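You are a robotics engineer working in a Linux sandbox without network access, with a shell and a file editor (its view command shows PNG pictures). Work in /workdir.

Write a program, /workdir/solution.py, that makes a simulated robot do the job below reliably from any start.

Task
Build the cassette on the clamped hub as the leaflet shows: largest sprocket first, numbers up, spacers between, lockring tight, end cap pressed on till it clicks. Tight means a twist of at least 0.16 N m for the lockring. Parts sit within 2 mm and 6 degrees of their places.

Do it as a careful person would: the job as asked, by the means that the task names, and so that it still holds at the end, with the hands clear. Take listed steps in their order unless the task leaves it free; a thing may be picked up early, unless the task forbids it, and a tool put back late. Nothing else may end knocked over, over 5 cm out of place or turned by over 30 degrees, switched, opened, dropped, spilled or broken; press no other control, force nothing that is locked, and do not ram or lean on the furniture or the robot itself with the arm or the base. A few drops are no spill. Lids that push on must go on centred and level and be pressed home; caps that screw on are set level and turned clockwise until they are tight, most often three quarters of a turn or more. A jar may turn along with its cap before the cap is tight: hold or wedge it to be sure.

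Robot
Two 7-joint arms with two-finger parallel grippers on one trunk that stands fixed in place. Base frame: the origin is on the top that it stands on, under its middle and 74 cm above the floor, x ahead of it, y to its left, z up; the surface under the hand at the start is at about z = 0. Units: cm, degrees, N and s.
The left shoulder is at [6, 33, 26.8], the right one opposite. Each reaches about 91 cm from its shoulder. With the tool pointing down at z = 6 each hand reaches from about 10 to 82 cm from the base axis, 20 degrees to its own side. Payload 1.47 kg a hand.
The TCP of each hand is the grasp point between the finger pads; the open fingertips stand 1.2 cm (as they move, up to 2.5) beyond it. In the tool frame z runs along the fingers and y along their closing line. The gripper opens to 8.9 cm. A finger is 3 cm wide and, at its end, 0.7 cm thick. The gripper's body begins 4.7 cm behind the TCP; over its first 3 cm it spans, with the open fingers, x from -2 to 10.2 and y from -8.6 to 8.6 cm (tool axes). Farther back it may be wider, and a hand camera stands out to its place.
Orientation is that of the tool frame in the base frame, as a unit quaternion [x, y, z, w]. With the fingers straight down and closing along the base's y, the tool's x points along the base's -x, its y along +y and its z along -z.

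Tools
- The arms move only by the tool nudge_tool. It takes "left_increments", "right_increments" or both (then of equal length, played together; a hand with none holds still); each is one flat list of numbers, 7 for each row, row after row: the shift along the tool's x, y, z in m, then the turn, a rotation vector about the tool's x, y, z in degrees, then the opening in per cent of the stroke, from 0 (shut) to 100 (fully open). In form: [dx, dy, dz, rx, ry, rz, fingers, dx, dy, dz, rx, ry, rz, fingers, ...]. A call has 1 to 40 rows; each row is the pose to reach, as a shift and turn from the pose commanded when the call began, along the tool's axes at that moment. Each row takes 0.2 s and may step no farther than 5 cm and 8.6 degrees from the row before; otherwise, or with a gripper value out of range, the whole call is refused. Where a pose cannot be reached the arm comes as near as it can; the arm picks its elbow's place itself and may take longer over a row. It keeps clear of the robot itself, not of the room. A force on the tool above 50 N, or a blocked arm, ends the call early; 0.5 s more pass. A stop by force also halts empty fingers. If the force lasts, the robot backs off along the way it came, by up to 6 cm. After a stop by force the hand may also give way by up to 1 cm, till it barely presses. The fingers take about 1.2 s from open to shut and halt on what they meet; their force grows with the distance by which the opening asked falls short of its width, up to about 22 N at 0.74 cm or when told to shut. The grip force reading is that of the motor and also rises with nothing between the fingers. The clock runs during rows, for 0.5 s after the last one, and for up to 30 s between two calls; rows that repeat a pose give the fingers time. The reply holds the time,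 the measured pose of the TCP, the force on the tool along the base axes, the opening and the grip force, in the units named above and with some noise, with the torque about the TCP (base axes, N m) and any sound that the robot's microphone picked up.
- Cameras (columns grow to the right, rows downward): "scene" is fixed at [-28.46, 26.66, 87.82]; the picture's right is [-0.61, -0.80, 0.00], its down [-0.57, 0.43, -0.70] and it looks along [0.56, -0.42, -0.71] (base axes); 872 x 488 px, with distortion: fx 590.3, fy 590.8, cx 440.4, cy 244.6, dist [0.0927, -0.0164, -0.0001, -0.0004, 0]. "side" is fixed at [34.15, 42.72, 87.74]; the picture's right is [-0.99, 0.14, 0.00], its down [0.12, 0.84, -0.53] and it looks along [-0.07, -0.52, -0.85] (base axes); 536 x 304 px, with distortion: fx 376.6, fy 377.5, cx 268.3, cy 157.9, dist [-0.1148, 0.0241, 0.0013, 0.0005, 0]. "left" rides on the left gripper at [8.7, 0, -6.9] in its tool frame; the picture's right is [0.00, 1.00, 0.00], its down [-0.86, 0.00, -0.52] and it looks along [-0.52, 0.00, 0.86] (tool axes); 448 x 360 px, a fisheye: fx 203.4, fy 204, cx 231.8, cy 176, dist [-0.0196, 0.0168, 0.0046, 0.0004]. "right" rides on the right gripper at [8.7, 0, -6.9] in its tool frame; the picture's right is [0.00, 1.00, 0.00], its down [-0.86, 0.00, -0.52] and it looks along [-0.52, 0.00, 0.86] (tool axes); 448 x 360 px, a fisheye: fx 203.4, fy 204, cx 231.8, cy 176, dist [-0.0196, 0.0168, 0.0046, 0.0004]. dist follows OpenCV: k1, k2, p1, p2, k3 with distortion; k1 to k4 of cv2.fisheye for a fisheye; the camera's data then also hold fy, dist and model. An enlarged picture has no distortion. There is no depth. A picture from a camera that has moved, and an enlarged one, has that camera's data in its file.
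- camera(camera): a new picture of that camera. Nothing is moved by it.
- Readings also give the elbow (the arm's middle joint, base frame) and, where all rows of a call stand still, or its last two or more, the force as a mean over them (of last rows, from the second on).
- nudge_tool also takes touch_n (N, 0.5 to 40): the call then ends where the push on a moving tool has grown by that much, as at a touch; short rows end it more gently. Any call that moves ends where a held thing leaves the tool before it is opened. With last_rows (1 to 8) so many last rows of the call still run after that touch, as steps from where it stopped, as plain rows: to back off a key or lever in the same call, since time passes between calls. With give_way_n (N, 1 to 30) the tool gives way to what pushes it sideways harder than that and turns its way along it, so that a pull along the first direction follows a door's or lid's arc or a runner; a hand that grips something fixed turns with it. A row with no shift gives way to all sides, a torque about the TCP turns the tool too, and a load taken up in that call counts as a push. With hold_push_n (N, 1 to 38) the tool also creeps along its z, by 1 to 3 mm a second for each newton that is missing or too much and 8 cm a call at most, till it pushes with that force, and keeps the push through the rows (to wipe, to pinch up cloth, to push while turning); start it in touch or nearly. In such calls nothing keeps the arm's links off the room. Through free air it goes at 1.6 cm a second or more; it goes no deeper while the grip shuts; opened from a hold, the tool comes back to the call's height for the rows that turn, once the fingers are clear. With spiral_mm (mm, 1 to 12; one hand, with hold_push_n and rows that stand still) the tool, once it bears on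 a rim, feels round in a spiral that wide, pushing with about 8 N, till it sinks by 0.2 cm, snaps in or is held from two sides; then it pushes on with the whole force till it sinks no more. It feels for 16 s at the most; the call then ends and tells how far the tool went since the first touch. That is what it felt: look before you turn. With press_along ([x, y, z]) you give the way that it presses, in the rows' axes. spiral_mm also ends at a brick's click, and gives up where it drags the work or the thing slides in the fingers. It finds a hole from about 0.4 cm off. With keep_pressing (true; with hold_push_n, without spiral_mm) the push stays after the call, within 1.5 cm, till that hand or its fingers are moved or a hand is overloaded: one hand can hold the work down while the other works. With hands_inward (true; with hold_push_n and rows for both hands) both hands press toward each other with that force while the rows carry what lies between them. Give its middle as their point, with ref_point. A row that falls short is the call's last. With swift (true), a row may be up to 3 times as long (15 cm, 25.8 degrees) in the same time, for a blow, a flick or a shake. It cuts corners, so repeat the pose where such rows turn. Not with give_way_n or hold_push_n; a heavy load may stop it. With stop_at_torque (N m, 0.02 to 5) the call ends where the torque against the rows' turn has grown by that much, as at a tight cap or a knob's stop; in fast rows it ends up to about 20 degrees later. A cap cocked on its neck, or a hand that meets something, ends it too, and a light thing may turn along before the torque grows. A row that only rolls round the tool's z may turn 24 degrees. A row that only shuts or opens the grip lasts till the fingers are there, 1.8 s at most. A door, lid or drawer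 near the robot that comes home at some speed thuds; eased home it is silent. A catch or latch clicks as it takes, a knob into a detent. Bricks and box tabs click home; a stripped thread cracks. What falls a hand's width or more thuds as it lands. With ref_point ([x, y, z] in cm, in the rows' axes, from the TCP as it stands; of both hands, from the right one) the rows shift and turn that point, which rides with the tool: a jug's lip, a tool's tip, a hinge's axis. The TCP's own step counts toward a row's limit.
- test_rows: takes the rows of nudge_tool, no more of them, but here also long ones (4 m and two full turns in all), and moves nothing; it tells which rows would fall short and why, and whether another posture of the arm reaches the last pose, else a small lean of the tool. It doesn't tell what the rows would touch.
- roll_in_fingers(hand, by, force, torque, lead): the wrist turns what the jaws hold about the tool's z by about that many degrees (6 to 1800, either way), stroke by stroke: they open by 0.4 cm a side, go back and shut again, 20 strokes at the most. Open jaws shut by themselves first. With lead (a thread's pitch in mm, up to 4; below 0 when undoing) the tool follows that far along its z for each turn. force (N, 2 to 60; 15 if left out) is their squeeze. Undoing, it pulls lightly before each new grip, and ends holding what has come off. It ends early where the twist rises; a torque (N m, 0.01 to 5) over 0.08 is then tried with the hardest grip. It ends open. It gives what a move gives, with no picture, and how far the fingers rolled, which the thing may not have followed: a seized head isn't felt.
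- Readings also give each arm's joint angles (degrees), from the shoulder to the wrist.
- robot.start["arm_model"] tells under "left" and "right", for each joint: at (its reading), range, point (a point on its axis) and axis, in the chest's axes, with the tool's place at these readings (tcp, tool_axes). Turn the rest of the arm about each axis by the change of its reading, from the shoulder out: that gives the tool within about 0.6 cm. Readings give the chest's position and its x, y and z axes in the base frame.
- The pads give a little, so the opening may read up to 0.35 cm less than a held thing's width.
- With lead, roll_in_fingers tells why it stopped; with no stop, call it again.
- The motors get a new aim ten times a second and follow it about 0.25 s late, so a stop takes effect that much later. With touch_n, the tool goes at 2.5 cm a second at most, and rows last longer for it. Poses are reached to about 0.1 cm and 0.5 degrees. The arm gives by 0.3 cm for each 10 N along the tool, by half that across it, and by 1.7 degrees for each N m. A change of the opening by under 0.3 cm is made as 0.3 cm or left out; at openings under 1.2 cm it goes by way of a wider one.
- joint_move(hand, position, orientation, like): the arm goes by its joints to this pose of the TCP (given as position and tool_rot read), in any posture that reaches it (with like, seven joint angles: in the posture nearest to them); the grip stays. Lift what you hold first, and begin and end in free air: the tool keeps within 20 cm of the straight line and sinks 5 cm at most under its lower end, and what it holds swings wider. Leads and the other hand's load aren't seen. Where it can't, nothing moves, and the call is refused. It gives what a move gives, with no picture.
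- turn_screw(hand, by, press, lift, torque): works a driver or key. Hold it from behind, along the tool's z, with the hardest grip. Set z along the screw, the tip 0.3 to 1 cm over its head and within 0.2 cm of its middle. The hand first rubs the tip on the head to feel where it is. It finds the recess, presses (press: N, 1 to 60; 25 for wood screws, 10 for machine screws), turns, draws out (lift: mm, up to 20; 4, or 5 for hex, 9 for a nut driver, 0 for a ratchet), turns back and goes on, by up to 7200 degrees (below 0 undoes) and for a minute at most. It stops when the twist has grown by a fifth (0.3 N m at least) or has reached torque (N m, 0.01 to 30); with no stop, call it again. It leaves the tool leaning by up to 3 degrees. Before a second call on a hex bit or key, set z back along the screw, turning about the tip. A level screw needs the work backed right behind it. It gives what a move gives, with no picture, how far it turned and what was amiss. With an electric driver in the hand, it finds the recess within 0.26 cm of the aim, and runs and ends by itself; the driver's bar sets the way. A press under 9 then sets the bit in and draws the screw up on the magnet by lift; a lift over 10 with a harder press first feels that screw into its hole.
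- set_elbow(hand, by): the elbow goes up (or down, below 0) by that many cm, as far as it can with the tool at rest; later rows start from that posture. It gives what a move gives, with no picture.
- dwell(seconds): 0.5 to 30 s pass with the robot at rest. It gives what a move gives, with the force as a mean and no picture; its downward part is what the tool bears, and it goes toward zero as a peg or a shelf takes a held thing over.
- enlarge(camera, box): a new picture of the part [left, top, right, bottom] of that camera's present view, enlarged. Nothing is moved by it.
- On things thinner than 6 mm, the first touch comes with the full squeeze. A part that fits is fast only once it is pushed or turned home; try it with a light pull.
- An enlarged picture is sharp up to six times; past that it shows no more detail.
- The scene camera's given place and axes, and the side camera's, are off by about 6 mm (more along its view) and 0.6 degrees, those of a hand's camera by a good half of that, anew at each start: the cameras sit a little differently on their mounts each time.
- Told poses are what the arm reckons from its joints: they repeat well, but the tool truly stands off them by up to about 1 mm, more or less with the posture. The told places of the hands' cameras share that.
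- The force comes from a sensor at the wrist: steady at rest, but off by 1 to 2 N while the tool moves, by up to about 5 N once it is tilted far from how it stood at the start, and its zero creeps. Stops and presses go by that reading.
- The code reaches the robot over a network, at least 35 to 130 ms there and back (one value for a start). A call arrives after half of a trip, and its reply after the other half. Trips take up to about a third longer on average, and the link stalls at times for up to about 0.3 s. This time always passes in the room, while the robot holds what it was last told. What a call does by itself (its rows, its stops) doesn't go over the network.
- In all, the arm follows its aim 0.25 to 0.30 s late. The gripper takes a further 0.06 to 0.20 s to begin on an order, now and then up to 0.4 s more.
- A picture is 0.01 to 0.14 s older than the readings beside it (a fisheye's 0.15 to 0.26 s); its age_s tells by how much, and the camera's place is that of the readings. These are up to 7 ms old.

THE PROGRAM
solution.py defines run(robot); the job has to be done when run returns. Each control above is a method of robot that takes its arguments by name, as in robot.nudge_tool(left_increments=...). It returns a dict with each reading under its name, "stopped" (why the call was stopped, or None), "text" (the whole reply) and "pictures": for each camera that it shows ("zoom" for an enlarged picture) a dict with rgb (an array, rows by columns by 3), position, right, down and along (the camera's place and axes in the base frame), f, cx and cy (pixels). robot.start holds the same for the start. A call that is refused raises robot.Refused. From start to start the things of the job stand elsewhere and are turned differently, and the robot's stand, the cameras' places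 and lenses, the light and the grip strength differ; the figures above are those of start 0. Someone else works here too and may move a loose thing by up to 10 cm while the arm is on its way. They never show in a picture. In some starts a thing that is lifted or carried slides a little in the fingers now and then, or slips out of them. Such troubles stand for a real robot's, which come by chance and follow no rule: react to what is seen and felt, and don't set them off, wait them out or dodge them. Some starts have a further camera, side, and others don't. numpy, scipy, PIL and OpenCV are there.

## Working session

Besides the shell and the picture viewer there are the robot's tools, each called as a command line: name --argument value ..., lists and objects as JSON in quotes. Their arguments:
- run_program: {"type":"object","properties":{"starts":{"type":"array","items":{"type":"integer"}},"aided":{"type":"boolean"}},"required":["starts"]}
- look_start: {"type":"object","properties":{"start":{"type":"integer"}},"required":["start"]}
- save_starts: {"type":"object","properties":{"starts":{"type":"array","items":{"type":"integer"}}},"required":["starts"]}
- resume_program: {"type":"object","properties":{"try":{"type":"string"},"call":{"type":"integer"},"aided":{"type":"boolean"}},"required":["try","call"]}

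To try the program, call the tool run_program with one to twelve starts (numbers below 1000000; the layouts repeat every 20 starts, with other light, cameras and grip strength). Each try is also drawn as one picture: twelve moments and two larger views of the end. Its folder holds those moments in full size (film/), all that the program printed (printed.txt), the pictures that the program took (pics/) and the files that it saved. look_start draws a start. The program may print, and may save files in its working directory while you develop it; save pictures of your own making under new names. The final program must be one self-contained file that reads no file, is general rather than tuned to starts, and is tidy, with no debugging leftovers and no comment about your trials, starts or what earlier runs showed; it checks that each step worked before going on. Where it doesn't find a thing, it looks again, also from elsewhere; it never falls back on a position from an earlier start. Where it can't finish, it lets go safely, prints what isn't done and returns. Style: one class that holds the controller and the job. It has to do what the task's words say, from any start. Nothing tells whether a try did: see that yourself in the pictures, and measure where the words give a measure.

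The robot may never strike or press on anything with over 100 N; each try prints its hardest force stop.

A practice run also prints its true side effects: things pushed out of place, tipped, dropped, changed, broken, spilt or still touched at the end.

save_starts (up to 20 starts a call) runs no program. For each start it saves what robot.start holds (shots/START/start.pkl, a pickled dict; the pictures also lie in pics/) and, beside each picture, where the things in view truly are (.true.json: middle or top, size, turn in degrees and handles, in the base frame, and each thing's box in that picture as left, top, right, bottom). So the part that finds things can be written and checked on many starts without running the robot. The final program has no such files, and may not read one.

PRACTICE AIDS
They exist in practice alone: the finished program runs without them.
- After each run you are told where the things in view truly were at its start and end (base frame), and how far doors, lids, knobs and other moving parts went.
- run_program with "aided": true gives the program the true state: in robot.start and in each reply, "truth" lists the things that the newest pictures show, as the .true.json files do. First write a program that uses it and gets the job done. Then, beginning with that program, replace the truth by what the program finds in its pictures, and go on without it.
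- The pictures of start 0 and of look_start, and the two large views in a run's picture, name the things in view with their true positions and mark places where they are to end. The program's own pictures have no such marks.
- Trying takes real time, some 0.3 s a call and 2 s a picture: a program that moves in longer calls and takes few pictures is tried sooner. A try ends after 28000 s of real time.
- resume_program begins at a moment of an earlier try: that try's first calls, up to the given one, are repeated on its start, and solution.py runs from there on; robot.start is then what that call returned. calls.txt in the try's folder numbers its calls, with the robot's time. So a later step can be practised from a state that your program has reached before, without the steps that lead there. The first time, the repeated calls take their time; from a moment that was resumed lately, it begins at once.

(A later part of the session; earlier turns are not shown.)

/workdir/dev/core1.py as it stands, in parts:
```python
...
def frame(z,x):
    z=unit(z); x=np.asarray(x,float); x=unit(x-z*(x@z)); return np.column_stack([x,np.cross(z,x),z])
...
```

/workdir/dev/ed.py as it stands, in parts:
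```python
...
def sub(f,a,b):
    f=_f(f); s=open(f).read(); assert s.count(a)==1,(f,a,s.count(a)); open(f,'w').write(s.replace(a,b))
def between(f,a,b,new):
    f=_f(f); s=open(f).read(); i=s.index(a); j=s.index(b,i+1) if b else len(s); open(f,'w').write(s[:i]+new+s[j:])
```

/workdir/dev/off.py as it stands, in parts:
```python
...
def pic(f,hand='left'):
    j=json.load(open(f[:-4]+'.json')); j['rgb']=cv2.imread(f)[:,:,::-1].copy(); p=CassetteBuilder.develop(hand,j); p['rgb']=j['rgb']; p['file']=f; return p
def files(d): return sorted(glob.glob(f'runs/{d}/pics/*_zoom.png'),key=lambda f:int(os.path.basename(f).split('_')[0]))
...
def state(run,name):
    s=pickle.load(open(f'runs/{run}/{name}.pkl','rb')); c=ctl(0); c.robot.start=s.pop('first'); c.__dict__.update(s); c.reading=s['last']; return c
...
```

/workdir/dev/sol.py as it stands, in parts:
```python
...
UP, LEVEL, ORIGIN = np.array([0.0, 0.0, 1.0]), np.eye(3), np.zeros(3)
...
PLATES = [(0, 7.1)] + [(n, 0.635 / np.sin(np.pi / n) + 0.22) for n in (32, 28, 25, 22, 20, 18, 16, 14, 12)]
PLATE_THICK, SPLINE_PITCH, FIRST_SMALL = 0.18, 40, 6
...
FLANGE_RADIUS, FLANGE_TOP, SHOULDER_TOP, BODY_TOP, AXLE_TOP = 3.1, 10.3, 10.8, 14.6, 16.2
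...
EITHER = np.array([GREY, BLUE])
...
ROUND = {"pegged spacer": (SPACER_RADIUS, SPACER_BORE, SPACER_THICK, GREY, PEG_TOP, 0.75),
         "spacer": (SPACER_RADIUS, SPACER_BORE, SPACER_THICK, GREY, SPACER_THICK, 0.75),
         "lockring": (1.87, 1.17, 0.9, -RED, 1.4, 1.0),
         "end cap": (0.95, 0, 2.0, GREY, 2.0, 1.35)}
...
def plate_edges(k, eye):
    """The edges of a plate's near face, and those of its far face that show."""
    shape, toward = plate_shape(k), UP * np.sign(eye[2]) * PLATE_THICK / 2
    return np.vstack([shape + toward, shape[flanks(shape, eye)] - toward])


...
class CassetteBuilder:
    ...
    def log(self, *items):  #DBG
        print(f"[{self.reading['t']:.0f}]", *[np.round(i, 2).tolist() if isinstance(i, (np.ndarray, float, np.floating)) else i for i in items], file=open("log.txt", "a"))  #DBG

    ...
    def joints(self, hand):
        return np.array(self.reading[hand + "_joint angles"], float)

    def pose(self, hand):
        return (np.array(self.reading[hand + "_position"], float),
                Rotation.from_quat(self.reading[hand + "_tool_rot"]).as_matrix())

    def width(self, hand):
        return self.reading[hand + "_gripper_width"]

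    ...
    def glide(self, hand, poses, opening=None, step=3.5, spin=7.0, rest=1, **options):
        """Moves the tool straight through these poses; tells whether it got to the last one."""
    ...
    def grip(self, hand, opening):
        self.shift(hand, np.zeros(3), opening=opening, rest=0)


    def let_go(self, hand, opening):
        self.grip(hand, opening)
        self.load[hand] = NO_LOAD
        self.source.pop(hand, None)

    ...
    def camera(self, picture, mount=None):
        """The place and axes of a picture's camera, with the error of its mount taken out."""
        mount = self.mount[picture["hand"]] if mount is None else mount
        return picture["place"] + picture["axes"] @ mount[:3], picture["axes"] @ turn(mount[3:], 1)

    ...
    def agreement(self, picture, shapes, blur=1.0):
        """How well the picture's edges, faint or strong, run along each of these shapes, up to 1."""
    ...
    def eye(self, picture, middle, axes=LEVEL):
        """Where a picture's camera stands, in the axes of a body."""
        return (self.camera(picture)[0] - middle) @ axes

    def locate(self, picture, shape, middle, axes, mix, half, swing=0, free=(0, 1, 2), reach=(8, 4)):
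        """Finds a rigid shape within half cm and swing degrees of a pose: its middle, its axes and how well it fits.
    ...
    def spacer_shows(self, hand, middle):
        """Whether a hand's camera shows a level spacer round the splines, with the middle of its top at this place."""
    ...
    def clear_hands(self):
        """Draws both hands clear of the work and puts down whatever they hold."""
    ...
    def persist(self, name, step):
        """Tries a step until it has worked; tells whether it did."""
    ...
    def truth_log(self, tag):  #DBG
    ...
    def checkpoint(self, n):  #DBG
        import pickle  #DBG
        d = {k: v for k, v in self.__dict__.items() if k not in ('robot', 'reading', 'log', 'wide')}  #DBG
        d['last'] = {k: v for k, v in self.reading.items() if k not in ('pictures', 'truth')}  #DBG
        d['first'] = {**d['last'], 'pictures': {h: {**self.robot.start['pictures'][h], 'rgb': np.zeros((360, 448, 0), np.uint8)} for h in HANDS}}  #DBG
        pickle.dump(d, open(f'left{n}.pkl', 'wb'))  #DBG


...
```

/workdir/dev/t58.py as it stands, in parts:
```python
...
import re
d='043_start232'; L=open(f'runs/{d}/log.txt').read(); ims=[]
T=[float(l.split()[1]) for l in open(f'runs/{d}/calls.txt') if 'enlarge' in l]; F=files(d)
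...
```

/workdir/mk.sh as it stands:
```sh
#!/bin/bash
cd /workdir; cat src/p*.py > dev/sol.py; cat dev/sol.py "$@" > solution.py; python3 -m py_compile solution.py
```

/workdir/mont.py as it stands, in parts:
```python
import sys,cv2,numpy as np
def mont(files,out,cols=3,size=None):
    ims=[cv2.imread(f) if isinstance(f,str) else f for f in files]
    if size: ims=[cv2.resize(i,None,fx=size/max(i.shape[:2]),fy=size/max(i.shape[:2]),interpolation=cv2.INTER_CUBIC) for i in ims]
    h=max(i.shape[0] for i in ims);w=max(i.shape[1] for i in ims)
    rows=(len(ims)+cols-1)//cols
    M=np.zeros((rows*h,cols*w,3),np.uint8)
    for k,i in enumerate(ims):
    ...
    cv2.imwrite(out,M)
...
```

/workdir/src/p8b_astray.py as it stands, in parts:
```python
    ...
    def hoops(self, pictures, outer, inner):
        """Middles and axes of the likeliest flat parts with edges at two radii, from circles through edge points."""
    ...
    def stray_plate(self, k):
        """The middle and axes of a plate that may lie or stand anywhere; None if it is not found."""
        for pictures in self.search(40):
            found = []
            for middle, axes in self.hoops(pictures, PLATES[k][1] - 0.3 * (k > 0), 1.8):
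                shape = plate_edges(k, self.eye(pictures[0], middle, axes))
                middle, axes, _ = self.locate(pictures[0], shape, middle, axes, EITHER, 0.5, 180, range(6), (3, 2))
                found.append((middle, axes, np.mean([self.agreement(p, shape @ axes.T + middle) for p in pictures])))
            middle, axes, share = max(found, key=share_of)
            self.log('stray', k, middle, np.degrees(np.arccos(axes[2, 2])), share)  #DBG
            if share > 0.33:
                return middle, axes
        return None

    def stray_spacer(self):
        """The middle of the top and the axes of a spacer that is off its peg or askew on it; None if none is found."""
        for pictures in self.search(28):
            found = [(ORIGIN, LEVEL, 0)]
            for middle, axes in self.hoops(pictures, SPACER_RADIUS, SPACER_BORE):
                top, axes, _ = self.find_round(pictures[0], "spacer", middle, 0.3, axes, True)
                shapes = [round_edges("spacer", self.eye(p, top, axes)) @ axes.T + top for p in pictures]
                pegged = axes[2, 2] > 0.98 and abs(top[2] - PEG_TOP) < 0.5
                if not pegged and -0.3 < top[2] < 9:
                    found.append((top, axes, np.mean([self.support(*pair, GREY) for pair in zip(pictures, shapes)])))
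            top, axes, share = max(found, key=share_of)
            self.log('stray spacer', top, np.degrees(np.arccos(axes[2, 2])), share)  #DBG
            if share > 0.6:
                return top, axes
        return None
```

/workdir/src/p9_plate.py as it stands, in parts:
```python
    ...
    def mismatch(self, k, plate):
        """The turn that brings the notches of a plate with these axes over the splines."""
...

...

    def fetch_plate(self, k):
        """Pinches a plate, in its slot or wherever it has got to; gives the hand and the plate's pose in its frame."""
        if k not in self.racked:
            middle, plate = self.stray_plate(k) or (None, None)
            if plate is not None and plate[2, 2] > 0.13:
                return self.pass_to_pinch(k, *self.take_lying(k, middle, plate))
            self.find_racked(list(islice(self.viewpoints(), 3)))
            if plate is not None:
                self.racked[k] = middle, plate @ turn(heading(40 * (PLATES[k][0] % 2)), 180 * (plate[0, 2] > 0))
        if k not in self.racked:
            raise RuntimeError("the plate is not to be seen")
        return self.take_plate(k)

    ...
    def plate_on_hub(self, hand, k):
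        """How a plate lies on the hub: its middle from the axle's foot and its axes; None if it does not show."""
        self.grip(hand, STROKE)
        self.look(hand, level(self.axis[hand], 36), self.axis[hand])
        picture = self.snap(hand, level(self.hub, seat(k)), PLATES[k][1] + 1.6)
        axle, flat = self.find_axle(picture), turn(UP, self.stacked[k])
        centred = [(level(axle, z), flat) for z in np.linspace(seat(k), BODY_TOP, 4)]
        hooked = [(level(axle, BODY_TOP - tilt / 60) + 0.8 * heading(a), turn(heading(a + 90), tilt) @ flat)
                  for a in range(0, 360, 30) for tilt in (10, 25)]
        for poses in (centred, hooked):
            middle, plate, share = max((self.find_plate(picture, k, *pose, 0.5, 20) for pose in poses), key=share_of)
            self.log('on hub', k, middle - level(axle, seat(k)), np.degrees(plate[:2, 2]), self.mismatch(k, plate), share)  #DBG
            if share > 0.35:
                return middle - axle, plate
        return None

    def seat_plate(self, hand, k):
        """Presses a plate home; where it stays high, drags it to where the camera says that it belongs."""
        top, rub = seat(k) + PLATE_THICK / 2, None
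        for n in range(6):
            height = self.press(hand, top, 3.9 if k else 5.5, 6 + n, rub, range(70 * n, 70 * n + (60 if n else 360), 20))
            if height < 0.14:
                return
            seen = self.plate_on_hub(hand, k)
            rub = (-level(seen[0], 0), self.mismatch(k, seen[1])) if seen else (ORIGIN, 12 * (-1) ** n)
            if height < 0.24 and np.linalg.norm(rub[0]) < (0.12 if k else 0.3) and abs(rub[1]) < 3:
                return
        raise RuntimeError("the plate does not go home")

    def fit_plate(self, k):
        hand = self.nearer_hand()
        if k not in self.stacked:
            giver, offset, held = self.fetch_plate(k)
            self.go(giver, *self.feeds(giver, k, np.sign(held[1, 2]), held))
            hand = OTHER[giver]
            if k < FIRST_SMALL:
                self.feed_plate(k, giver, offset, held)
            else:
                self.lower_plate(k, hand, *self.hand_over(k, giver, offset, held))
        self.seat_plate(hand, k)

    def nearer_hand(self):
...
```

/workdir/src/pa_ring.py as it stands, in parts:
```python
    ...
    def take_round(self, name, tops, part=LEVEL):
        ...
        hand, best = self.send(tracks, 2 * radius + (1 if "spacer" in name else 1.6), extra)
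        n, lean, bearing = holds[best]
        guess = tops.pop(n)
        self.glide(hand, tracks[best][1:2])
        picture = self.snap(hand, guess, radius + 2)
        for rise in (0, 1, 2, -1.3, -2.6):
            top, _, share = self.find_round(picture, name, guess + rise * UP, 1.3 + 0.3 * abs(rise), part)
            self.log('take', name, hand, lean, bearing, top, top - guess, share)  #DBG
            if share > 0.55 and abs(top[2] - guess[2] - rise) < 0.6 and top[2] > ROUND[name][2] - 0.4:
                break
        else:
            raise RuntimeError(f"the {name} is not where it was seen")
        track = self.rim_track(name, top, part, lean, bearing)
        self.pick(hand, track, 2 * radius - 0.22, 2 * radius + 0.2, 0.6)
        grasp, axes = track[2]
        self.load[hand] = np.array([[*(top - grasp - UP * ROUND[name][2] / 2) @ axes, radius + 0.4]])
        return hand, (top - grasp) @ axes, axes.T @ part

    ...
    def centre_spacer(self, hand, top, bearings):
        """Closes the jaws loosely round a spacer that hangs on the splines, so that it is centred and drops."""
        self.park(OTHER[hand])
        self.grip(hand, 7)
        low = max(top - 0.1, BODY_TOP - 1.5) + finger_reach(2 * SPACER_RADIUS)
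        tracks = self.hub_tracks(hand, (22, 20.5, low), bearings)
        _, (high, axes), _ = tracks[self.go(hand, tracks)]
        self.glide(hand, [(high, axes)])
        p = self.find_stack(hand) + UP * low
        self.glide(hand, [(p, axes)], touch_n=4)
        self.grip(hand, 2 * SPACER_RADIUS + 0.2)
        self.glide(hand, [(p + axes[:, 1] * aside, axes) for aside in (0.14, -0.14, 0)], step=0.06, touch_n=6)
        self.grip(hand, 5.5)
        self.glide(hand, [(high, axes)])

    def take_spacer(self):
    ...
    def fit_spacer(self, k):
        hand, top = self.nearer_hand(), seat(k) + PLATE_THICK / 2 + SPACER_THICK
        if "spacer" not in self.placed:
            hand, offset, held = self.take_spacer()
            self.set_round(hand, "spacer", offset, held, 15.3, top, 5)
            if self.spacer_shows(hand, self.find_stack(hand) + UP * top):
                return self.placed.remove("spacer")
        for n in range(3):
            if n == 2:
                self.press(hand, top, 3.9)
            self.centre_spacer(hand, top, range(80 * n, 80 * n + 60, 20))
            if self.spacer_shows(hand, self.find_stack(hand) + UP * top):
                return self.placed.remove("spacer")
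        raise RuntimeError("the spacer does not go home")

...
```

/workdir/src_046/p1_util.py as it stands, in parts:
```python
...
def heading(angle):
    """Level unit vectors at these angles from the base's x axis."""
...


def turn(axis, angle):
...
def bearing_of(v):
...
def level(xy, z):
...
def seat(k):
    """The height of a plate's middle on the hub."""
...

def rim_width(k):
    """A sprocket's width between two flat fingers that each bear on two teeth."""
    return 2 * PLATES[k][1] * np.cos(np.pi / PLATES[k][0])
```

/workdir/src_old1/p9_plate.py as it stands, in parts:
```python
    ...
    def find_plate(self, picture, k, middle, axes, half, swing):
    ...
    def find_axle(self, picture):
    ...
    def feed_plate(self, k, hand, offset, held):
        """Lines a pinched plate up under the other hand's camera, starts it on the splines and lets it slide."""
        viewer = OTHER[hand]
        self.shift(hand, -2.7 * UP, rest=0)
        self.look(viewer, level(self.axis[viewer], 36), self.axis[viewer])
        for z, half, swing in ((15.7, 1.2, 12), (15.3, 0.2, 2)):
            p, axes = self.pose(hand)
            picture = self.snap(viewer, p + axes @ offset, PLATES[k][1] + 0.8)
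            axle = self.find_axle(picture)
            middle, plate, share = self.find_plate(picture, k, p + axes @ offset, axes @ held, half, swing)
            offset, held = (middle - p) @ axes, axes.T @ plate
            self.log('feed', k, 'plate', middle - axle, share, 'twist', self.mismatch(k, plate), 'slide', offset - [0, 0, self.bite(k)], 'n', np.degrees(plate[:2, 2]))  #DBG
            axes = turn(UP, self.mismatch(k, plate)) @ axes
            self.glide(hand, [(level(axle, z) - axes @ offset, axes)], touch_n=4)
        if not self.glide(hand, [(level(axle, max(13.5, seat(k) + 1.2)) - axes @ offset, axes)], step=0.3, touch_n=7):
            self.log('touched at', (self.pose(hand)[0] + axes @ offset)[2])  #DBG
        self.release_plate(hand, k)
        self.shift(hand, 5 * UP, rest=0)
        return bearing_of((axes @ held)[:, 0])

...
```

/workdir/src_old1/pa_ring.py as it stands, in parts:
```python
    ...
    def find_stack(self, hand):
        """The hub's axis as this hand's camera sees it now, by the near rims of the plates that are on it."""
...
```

View /workdir/v/a.png

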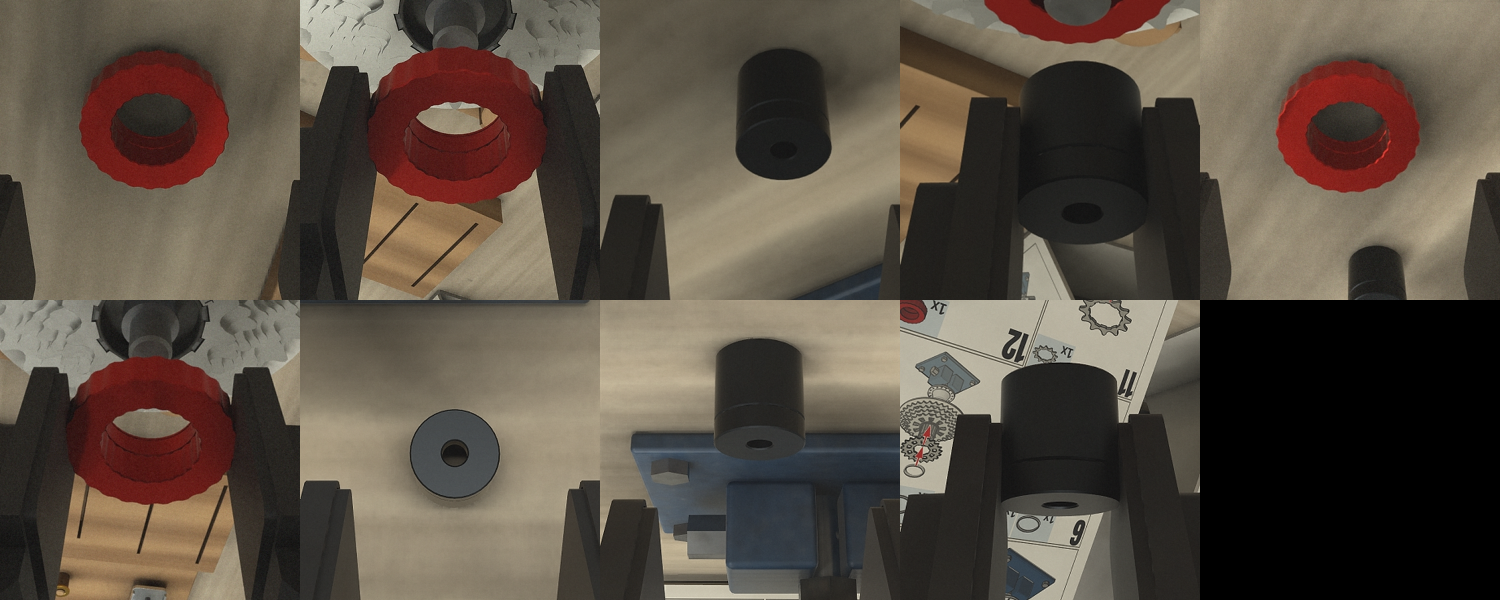

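```bash
cd /workdir/dev && python3 - <<'E'
from ed import *
sub('p8b_astray.py','''            found = []
            for middle, axes in self.hoops(pictures, PLATES[k][1] - 0.3 * (k > 0), 1.8):
                shape = plate_edges(k, self.eye(pictures[0], middle, axes))
                middle, axes, _ = self.locate(pictures[0], shape, middle, axes, EITHER, 0.5, 180, range(6), (3, 2))
                found.append((middle, axes, np.mean([self.agreement(p, shape @ axes.T + middle) for p in pictures])))
''','''            found = [(ORIGIN, LEVEL, 0)]
            guesses = list(self.hoops(pictures, PLATES[k][1] - 0.3 * (k > 0), 1.8))
            for middle, axes in guesses + axle_poses(k, self.hub, LEVEL, 60, [17]):
                shape = plate_edges(k, self.eye(pictures[0], middle, axes))
                middle, axes, _ = self.locate(pictures[0], shape, middle, axes, EITHER, 0.5, 180, range(6), (3, 2))
                edges = shape @ axes.T + middle
                if edges[..., 2].min() > -0.8:
                    found.append((middle, axes, np.mean([self.agreement(picture, edges) for picture in pictures])))
''')
sub('p1_util.py','''def rim_width(k):''','''def axle_poses(k, axle, flat, step, tilts):
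    """Ways in which a plate can lie round the axle: level on the splines, or hooked on their top."""
    centred = [(level(axle, z), flat) for z in np.linspace(seat(k), BODY_TOP, 4 if k < FIRST_SMALL else 2)]
    return centred + [(level(axle, BODY_TOP - tilt / 60) + 0.8 * heading(a), turn(heading(a + 90), tilt) @ flat)
                      for a in range(0, 360, step) for tilt in tilts]


def rim_width(k):''')
between('p9_plate.py','''        axle, flat = self.find_axle(picture), turn(UP, self.stacked[k])
''','''    def seat_plate''','''        axle = self.find_axle(picture)
        poses = axle_poses(k, axle, turn(UP, self.stacked[k]), 30, (10, 25))
        middle, plate, share = max((self.find_plate(picture, k, *pose, 0.5, 20) for pose in poses), key=share_of)
        self.log('on hub', k, middle - level(axle, seat(k)), np.degrees(plate[:2, 2]), self.mismatch(k, plate), share)  #DBG
        if share < 0.35:
            return None
        self.stacked[k] = bearing_of(plate[:, 0])
        return middle - axle, plate

''')
between('p9_plate.py','''    def fetch_plate(self, k):''','''            if plate is not None and plate[2, 2] > 0.13:''','''    def fetch_plate(self, k, middle, plate):
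        """Pinches a plate, in its slot or where it was seen astray; gives the hand and the plate's pose in its frame."""
        if k not in self.racked:
''')
sub('p9_plate.py','''        hand = self.nearer_hand()
        if k not in self.stacked:
            giver, offset, held = self.fetch_plate(k)
''','''        middle, plate = (None, None) if k in self.racked or k in self.stacked else self.stray_plate(k)
        if plate is not None and np.linalg.norm((middle - self.hub)[:2]) < 1.7:
            self.stacked[k] = bearing_of(plate[:, 0])
        hand = self.nearer_hand()
        if k not in self.stacked:
            giver, offset, held = self.fetch_plate(k, middle, plate)
''')
sub('p8b_astray.py','''            if share > 0.33:
                return middle, axes
        return None
''','''            if share > 0.33:
                return middle, axes
        return None, None
''')
sub('p8b_astray.py','anywhere; None if it is not found','anywhere; both None if it is not found')
# spacer fallback
sub('pa_ring.py','''        """Closes the jaws loosely round a spacer that hangs on the splines, so that it is centred and drops."""
''','''        """Closes the jaws loosely round a spacer that hangs on the splines, so that it is centred and drops.

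        Tells whether they still feel it there afterwards.
        """
''')
sub('pa_ring.py','''        self.grip(hand, 5.5)
        self.glide(hand, [(high, axes)])
''','''        self.grip(hand, 3.7)
        hangs = self.width(hand) > 3.9
        self.log('hangs', self.width(hand))  #DBG
        self.grip(hand, 5.5)
        self.glide(hand, [(high, axes)])
        return hangs
''')
sub('pa_ring.py','''            self.centre_spacer(hand, top, range(80 * n, 80 * n + 60, 20))
            if self.spacer_shows(hand, self.find_stack(hand) + UP * top):
                return self.placed.remove("spacer")
''','''            hangs = self.centre_spacer(hand, top, range(80 * n, 80 * n + 60, 20))
            if self.spacer_shows(hand, self.find_stack(hand) + UP * top):
                return self.placed.remove("spacer")
        if not hangs and self.stray_spacer():
            self.placed.remove("spacer")
''')
sub('pa_ring.py','''            if share > 0.55 and abs(top[2] - guess[2] - rise) < 0.6 and top[2] > ROUND[name][2] - 0.4:
''','''            settled = min(abs(top[2] - guess[2] - rise), abs(top[2] - guess[2])) < 0.6
            if share > 0.55 and settled and top[2] > ROUND[name][2] - 0.4:
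''')
E
cd /workdir; sed -n '/def fetch_plate/,/def plate_in_hand/p' src/p9_plate.py; cat emb.sh; grep -n -B3 -A1 ' 779\.\| 778\.' runs/046_start268/calls.txt | head -20
```

```text
    def fetch_plate(self, k, middle, plate):
        """Pinches a plate, in its slot or where it was seen astray; gives the hand and the plate's pose in its frame."""
        if k not in self.racked:
            if plate is not None and plate[2, 2] > 0.13:
                return self.pass_to_pinch(k, *self.take_lying(k, middle, plate))
            self.find_racked(list(islice(self.viewpoints(), 3)))
            if plate is not None:
                self.racked[k] = middle, plate @ turn(heading(40 * (PLATES[k][0] % 2)), 180 * (plate[0, 2] > 0))
        if k not in self.racked:
            raise RuntimeError("the plate is not to be seen")
        return self.take_plate(k)

    def plate_in_hand(self, viewer, hand, k, offset, held, rough):
#!/bin/bash
# emb.sh run name -> dev/state.py, prints the call number
python3 - "$@" <<'P'
import sys,pickle,base64
d,n=sys.argv[1:3]; b=open(f'runs/{d}/{n}.pkl','rb').read(); s=pickle.loads(b)
open('dev/state.py','w').write(f"\nimport base64,pickle\nSTATE={base64.b64encode(b)!r}\ndef restore(robot):\n    s=pickle.loads(base64.b64decode(STATE)); first=s.pop('first'); now=robot.start\n    class R:\n        def __getattr__(_,k): return first if k=='start' else getattr(robot,k)\n    c=CassetteBuilder(R()); c.__dict__.update(s); c.reading=now if 'left_position' in now else s['last']; return c\n")
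L=[l.split() for l in open(f'runs/{d}/calls.txt')]
print([l for l in L if abs(float(l[1])-s['last']['t'])<.16])
P
605-605 776.6 s joint_move
606-606 776.7 s enlarge
607-607 776.9 s enlarge
608:608 779.2 s nudge_tool
609-609 780.8 s nudge_tool
```

```bash
cd /workdir; cat > dev/t47.py <<'E'
from off import *
for d,n,k,ts in (('046_start268','left5',8,(793,810,829,908,926,1019)),('046_start265','left7',7,(673,))):
    c=state(d,n)
    T=[float(l.split()[1]) for l in open(f'runs/{d}/calls.txt') if 'enlarge' in l]; F=files(d)
    log=open(f'runs/{d}/log.txt').read().split('\n')
    for t in ts:
        fs=[f for f,x in zip(F,T) if x<t+1][-3:]
        hand=[l for l in log if 'glide' in l and int(l[1:l.index(']')])<=t][-1].split()[2]
        c.search=lambda h:[[pic(f,hand) for f in fs]]
        t0=time.time(); c.stray_plate(k); print('   ',t,hand,round(time.time()-t0,1))
E
cd dev; python3 t47.py
```

```text
stray 8 [25.85  1.78 14.43] 14.19 0.44
    793 left 12.0
stray 8 [25.98  1.79 14.19] 14.16 0.35
    810 left 12.9
stray 8 [25.86  1.79 14.31] 16.04 0.51
    829 left 11.3
stray 8 [25.78  1.78 14.09] 13.51 0.43
    908 left 11.5
stray 8 [25.83  1.84 14.55] 14.04 0.35
    926 left 13.6
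stray 8 [25.8   1.77 14.03] 14.09 0.35
    1019 left 13.8
stray 7 [30.7  -8.77 14.56] 21.26 0.56
    673 left 15.8
```

```bash
cd /workdir; cat > dev/x47.py <<'E'

class Drop(CassetteBuilder):
    mode=None
    def drop(self,hand):
        p,ax=self.aim[hand]; d=self.dice; self.log('DROP',self.mode,p); self.mode=None
        self.glide(hand,[(p+level(d.normal(0,.2,2),0),turn(d.normal(0,2,3),1)@ax)])
        self.missed=self.pose(hand)[0]
        self.let_go(hand,min(8.9,self.width(hand)+1.2)); self.glide(hand,[self.aim[hand]],rest=5); raise RuntimeError('dropped')
    def pick(self,hand,track,*a):
        super().pick(hand,track,*a)
        if self.mode=='top': self.drop(hand)
    def hop(self,hand,q):
        if self.mode=='carry' and not self.opening[hand]:
            q0=self.joints(hand); super().hop(hand,q0+(q-q0)*self.dice.uniform(.25,.9)); self.drop(hand)
        return super().hop(hand,q)
    def glide(self,hand,poses,**o):
        p,ax=self.aim[hand]; g=poses[-1][0]
        if self.mode=='hub' and not self.opening[hand] and g[2]<p[2]-2.3 and g[2]>13 and np.linalg.norm((g-self.hub)[:2])<8:
            super().glide(hand,[(p+(g-p)*self.dice.uniform(0,.8),ax)]); self.drop(hand)
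        return super().glide(hand,poses,**o)
    def on_trouble(self):
        T={}
        for cam in ('scene',self.nearer_hand()):
            for t in self.robot.camera(camera=cam).get('truth',[]): T[(t['name'],*t['centre'])]=t
        near=lambda t: np.linalg.norm(np.array(t['centre'][:2])-self.hub[:2])
        def odd(t):
            n=t['name']
            if 'spacer' in n: return not (t['tilt']<2 and (abs(t['centre'][2]-2.7)<.15 or near(t)<.2))
            if 'lockring' in n or 'cap' in n: return t['tilt']>2 or t['centre'][2]>3
            return ('sprocket' in n or 'guard' in n) and abs(t['tilt']-90)>5 and not (t['tilt']<1 and t['centre'][2]>10 and near(t)<.2)
        self.log('ODD',' '.join(f"{t['name'].replace('shiny ','').replace('sprocket','')[:13]}{t['centre']}t{t['tilt']}" for t in T.values() if odd(t)).replace(', ',','))
def run(robot):
    c=Drop(robot); d=c.dice=np.random.default_rng(int(abs(robot.start['left_position'][0]*1000+robot.start['right_position'][1]*77)))
    drops=plan(d)
    for n,(name,step) in enumerate(c.steps()[:NSTEPS]):
        c.mode=drops.get(n)
        ok=c.persist(name,step); c.checkpoint(20-n)
        if n in drops: c.truth_log('step')
        if not ok: break
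    c.clear_hands(); print('END',name,ok,drops)
E
cat > dev/xp.py <<'E'

NSTEPS=21
def plan(d):
    m=lambda: str(d.choice(['top','carry','hub'],p=[.3,.25,.45]))
    steps=[int(d.choice([1,2])),int(d.choice([4,6,8,10])),int(d.choice([12,14])),int(d.choice([16,18])),int(d.choice([3,5,7,9])),int(d.choice([11,13,15,17])),19,20]
    return {n:m() for n in steps}
E
./mk.sh dev/x47.py dev/xp.py
```

```text
(no output)
```

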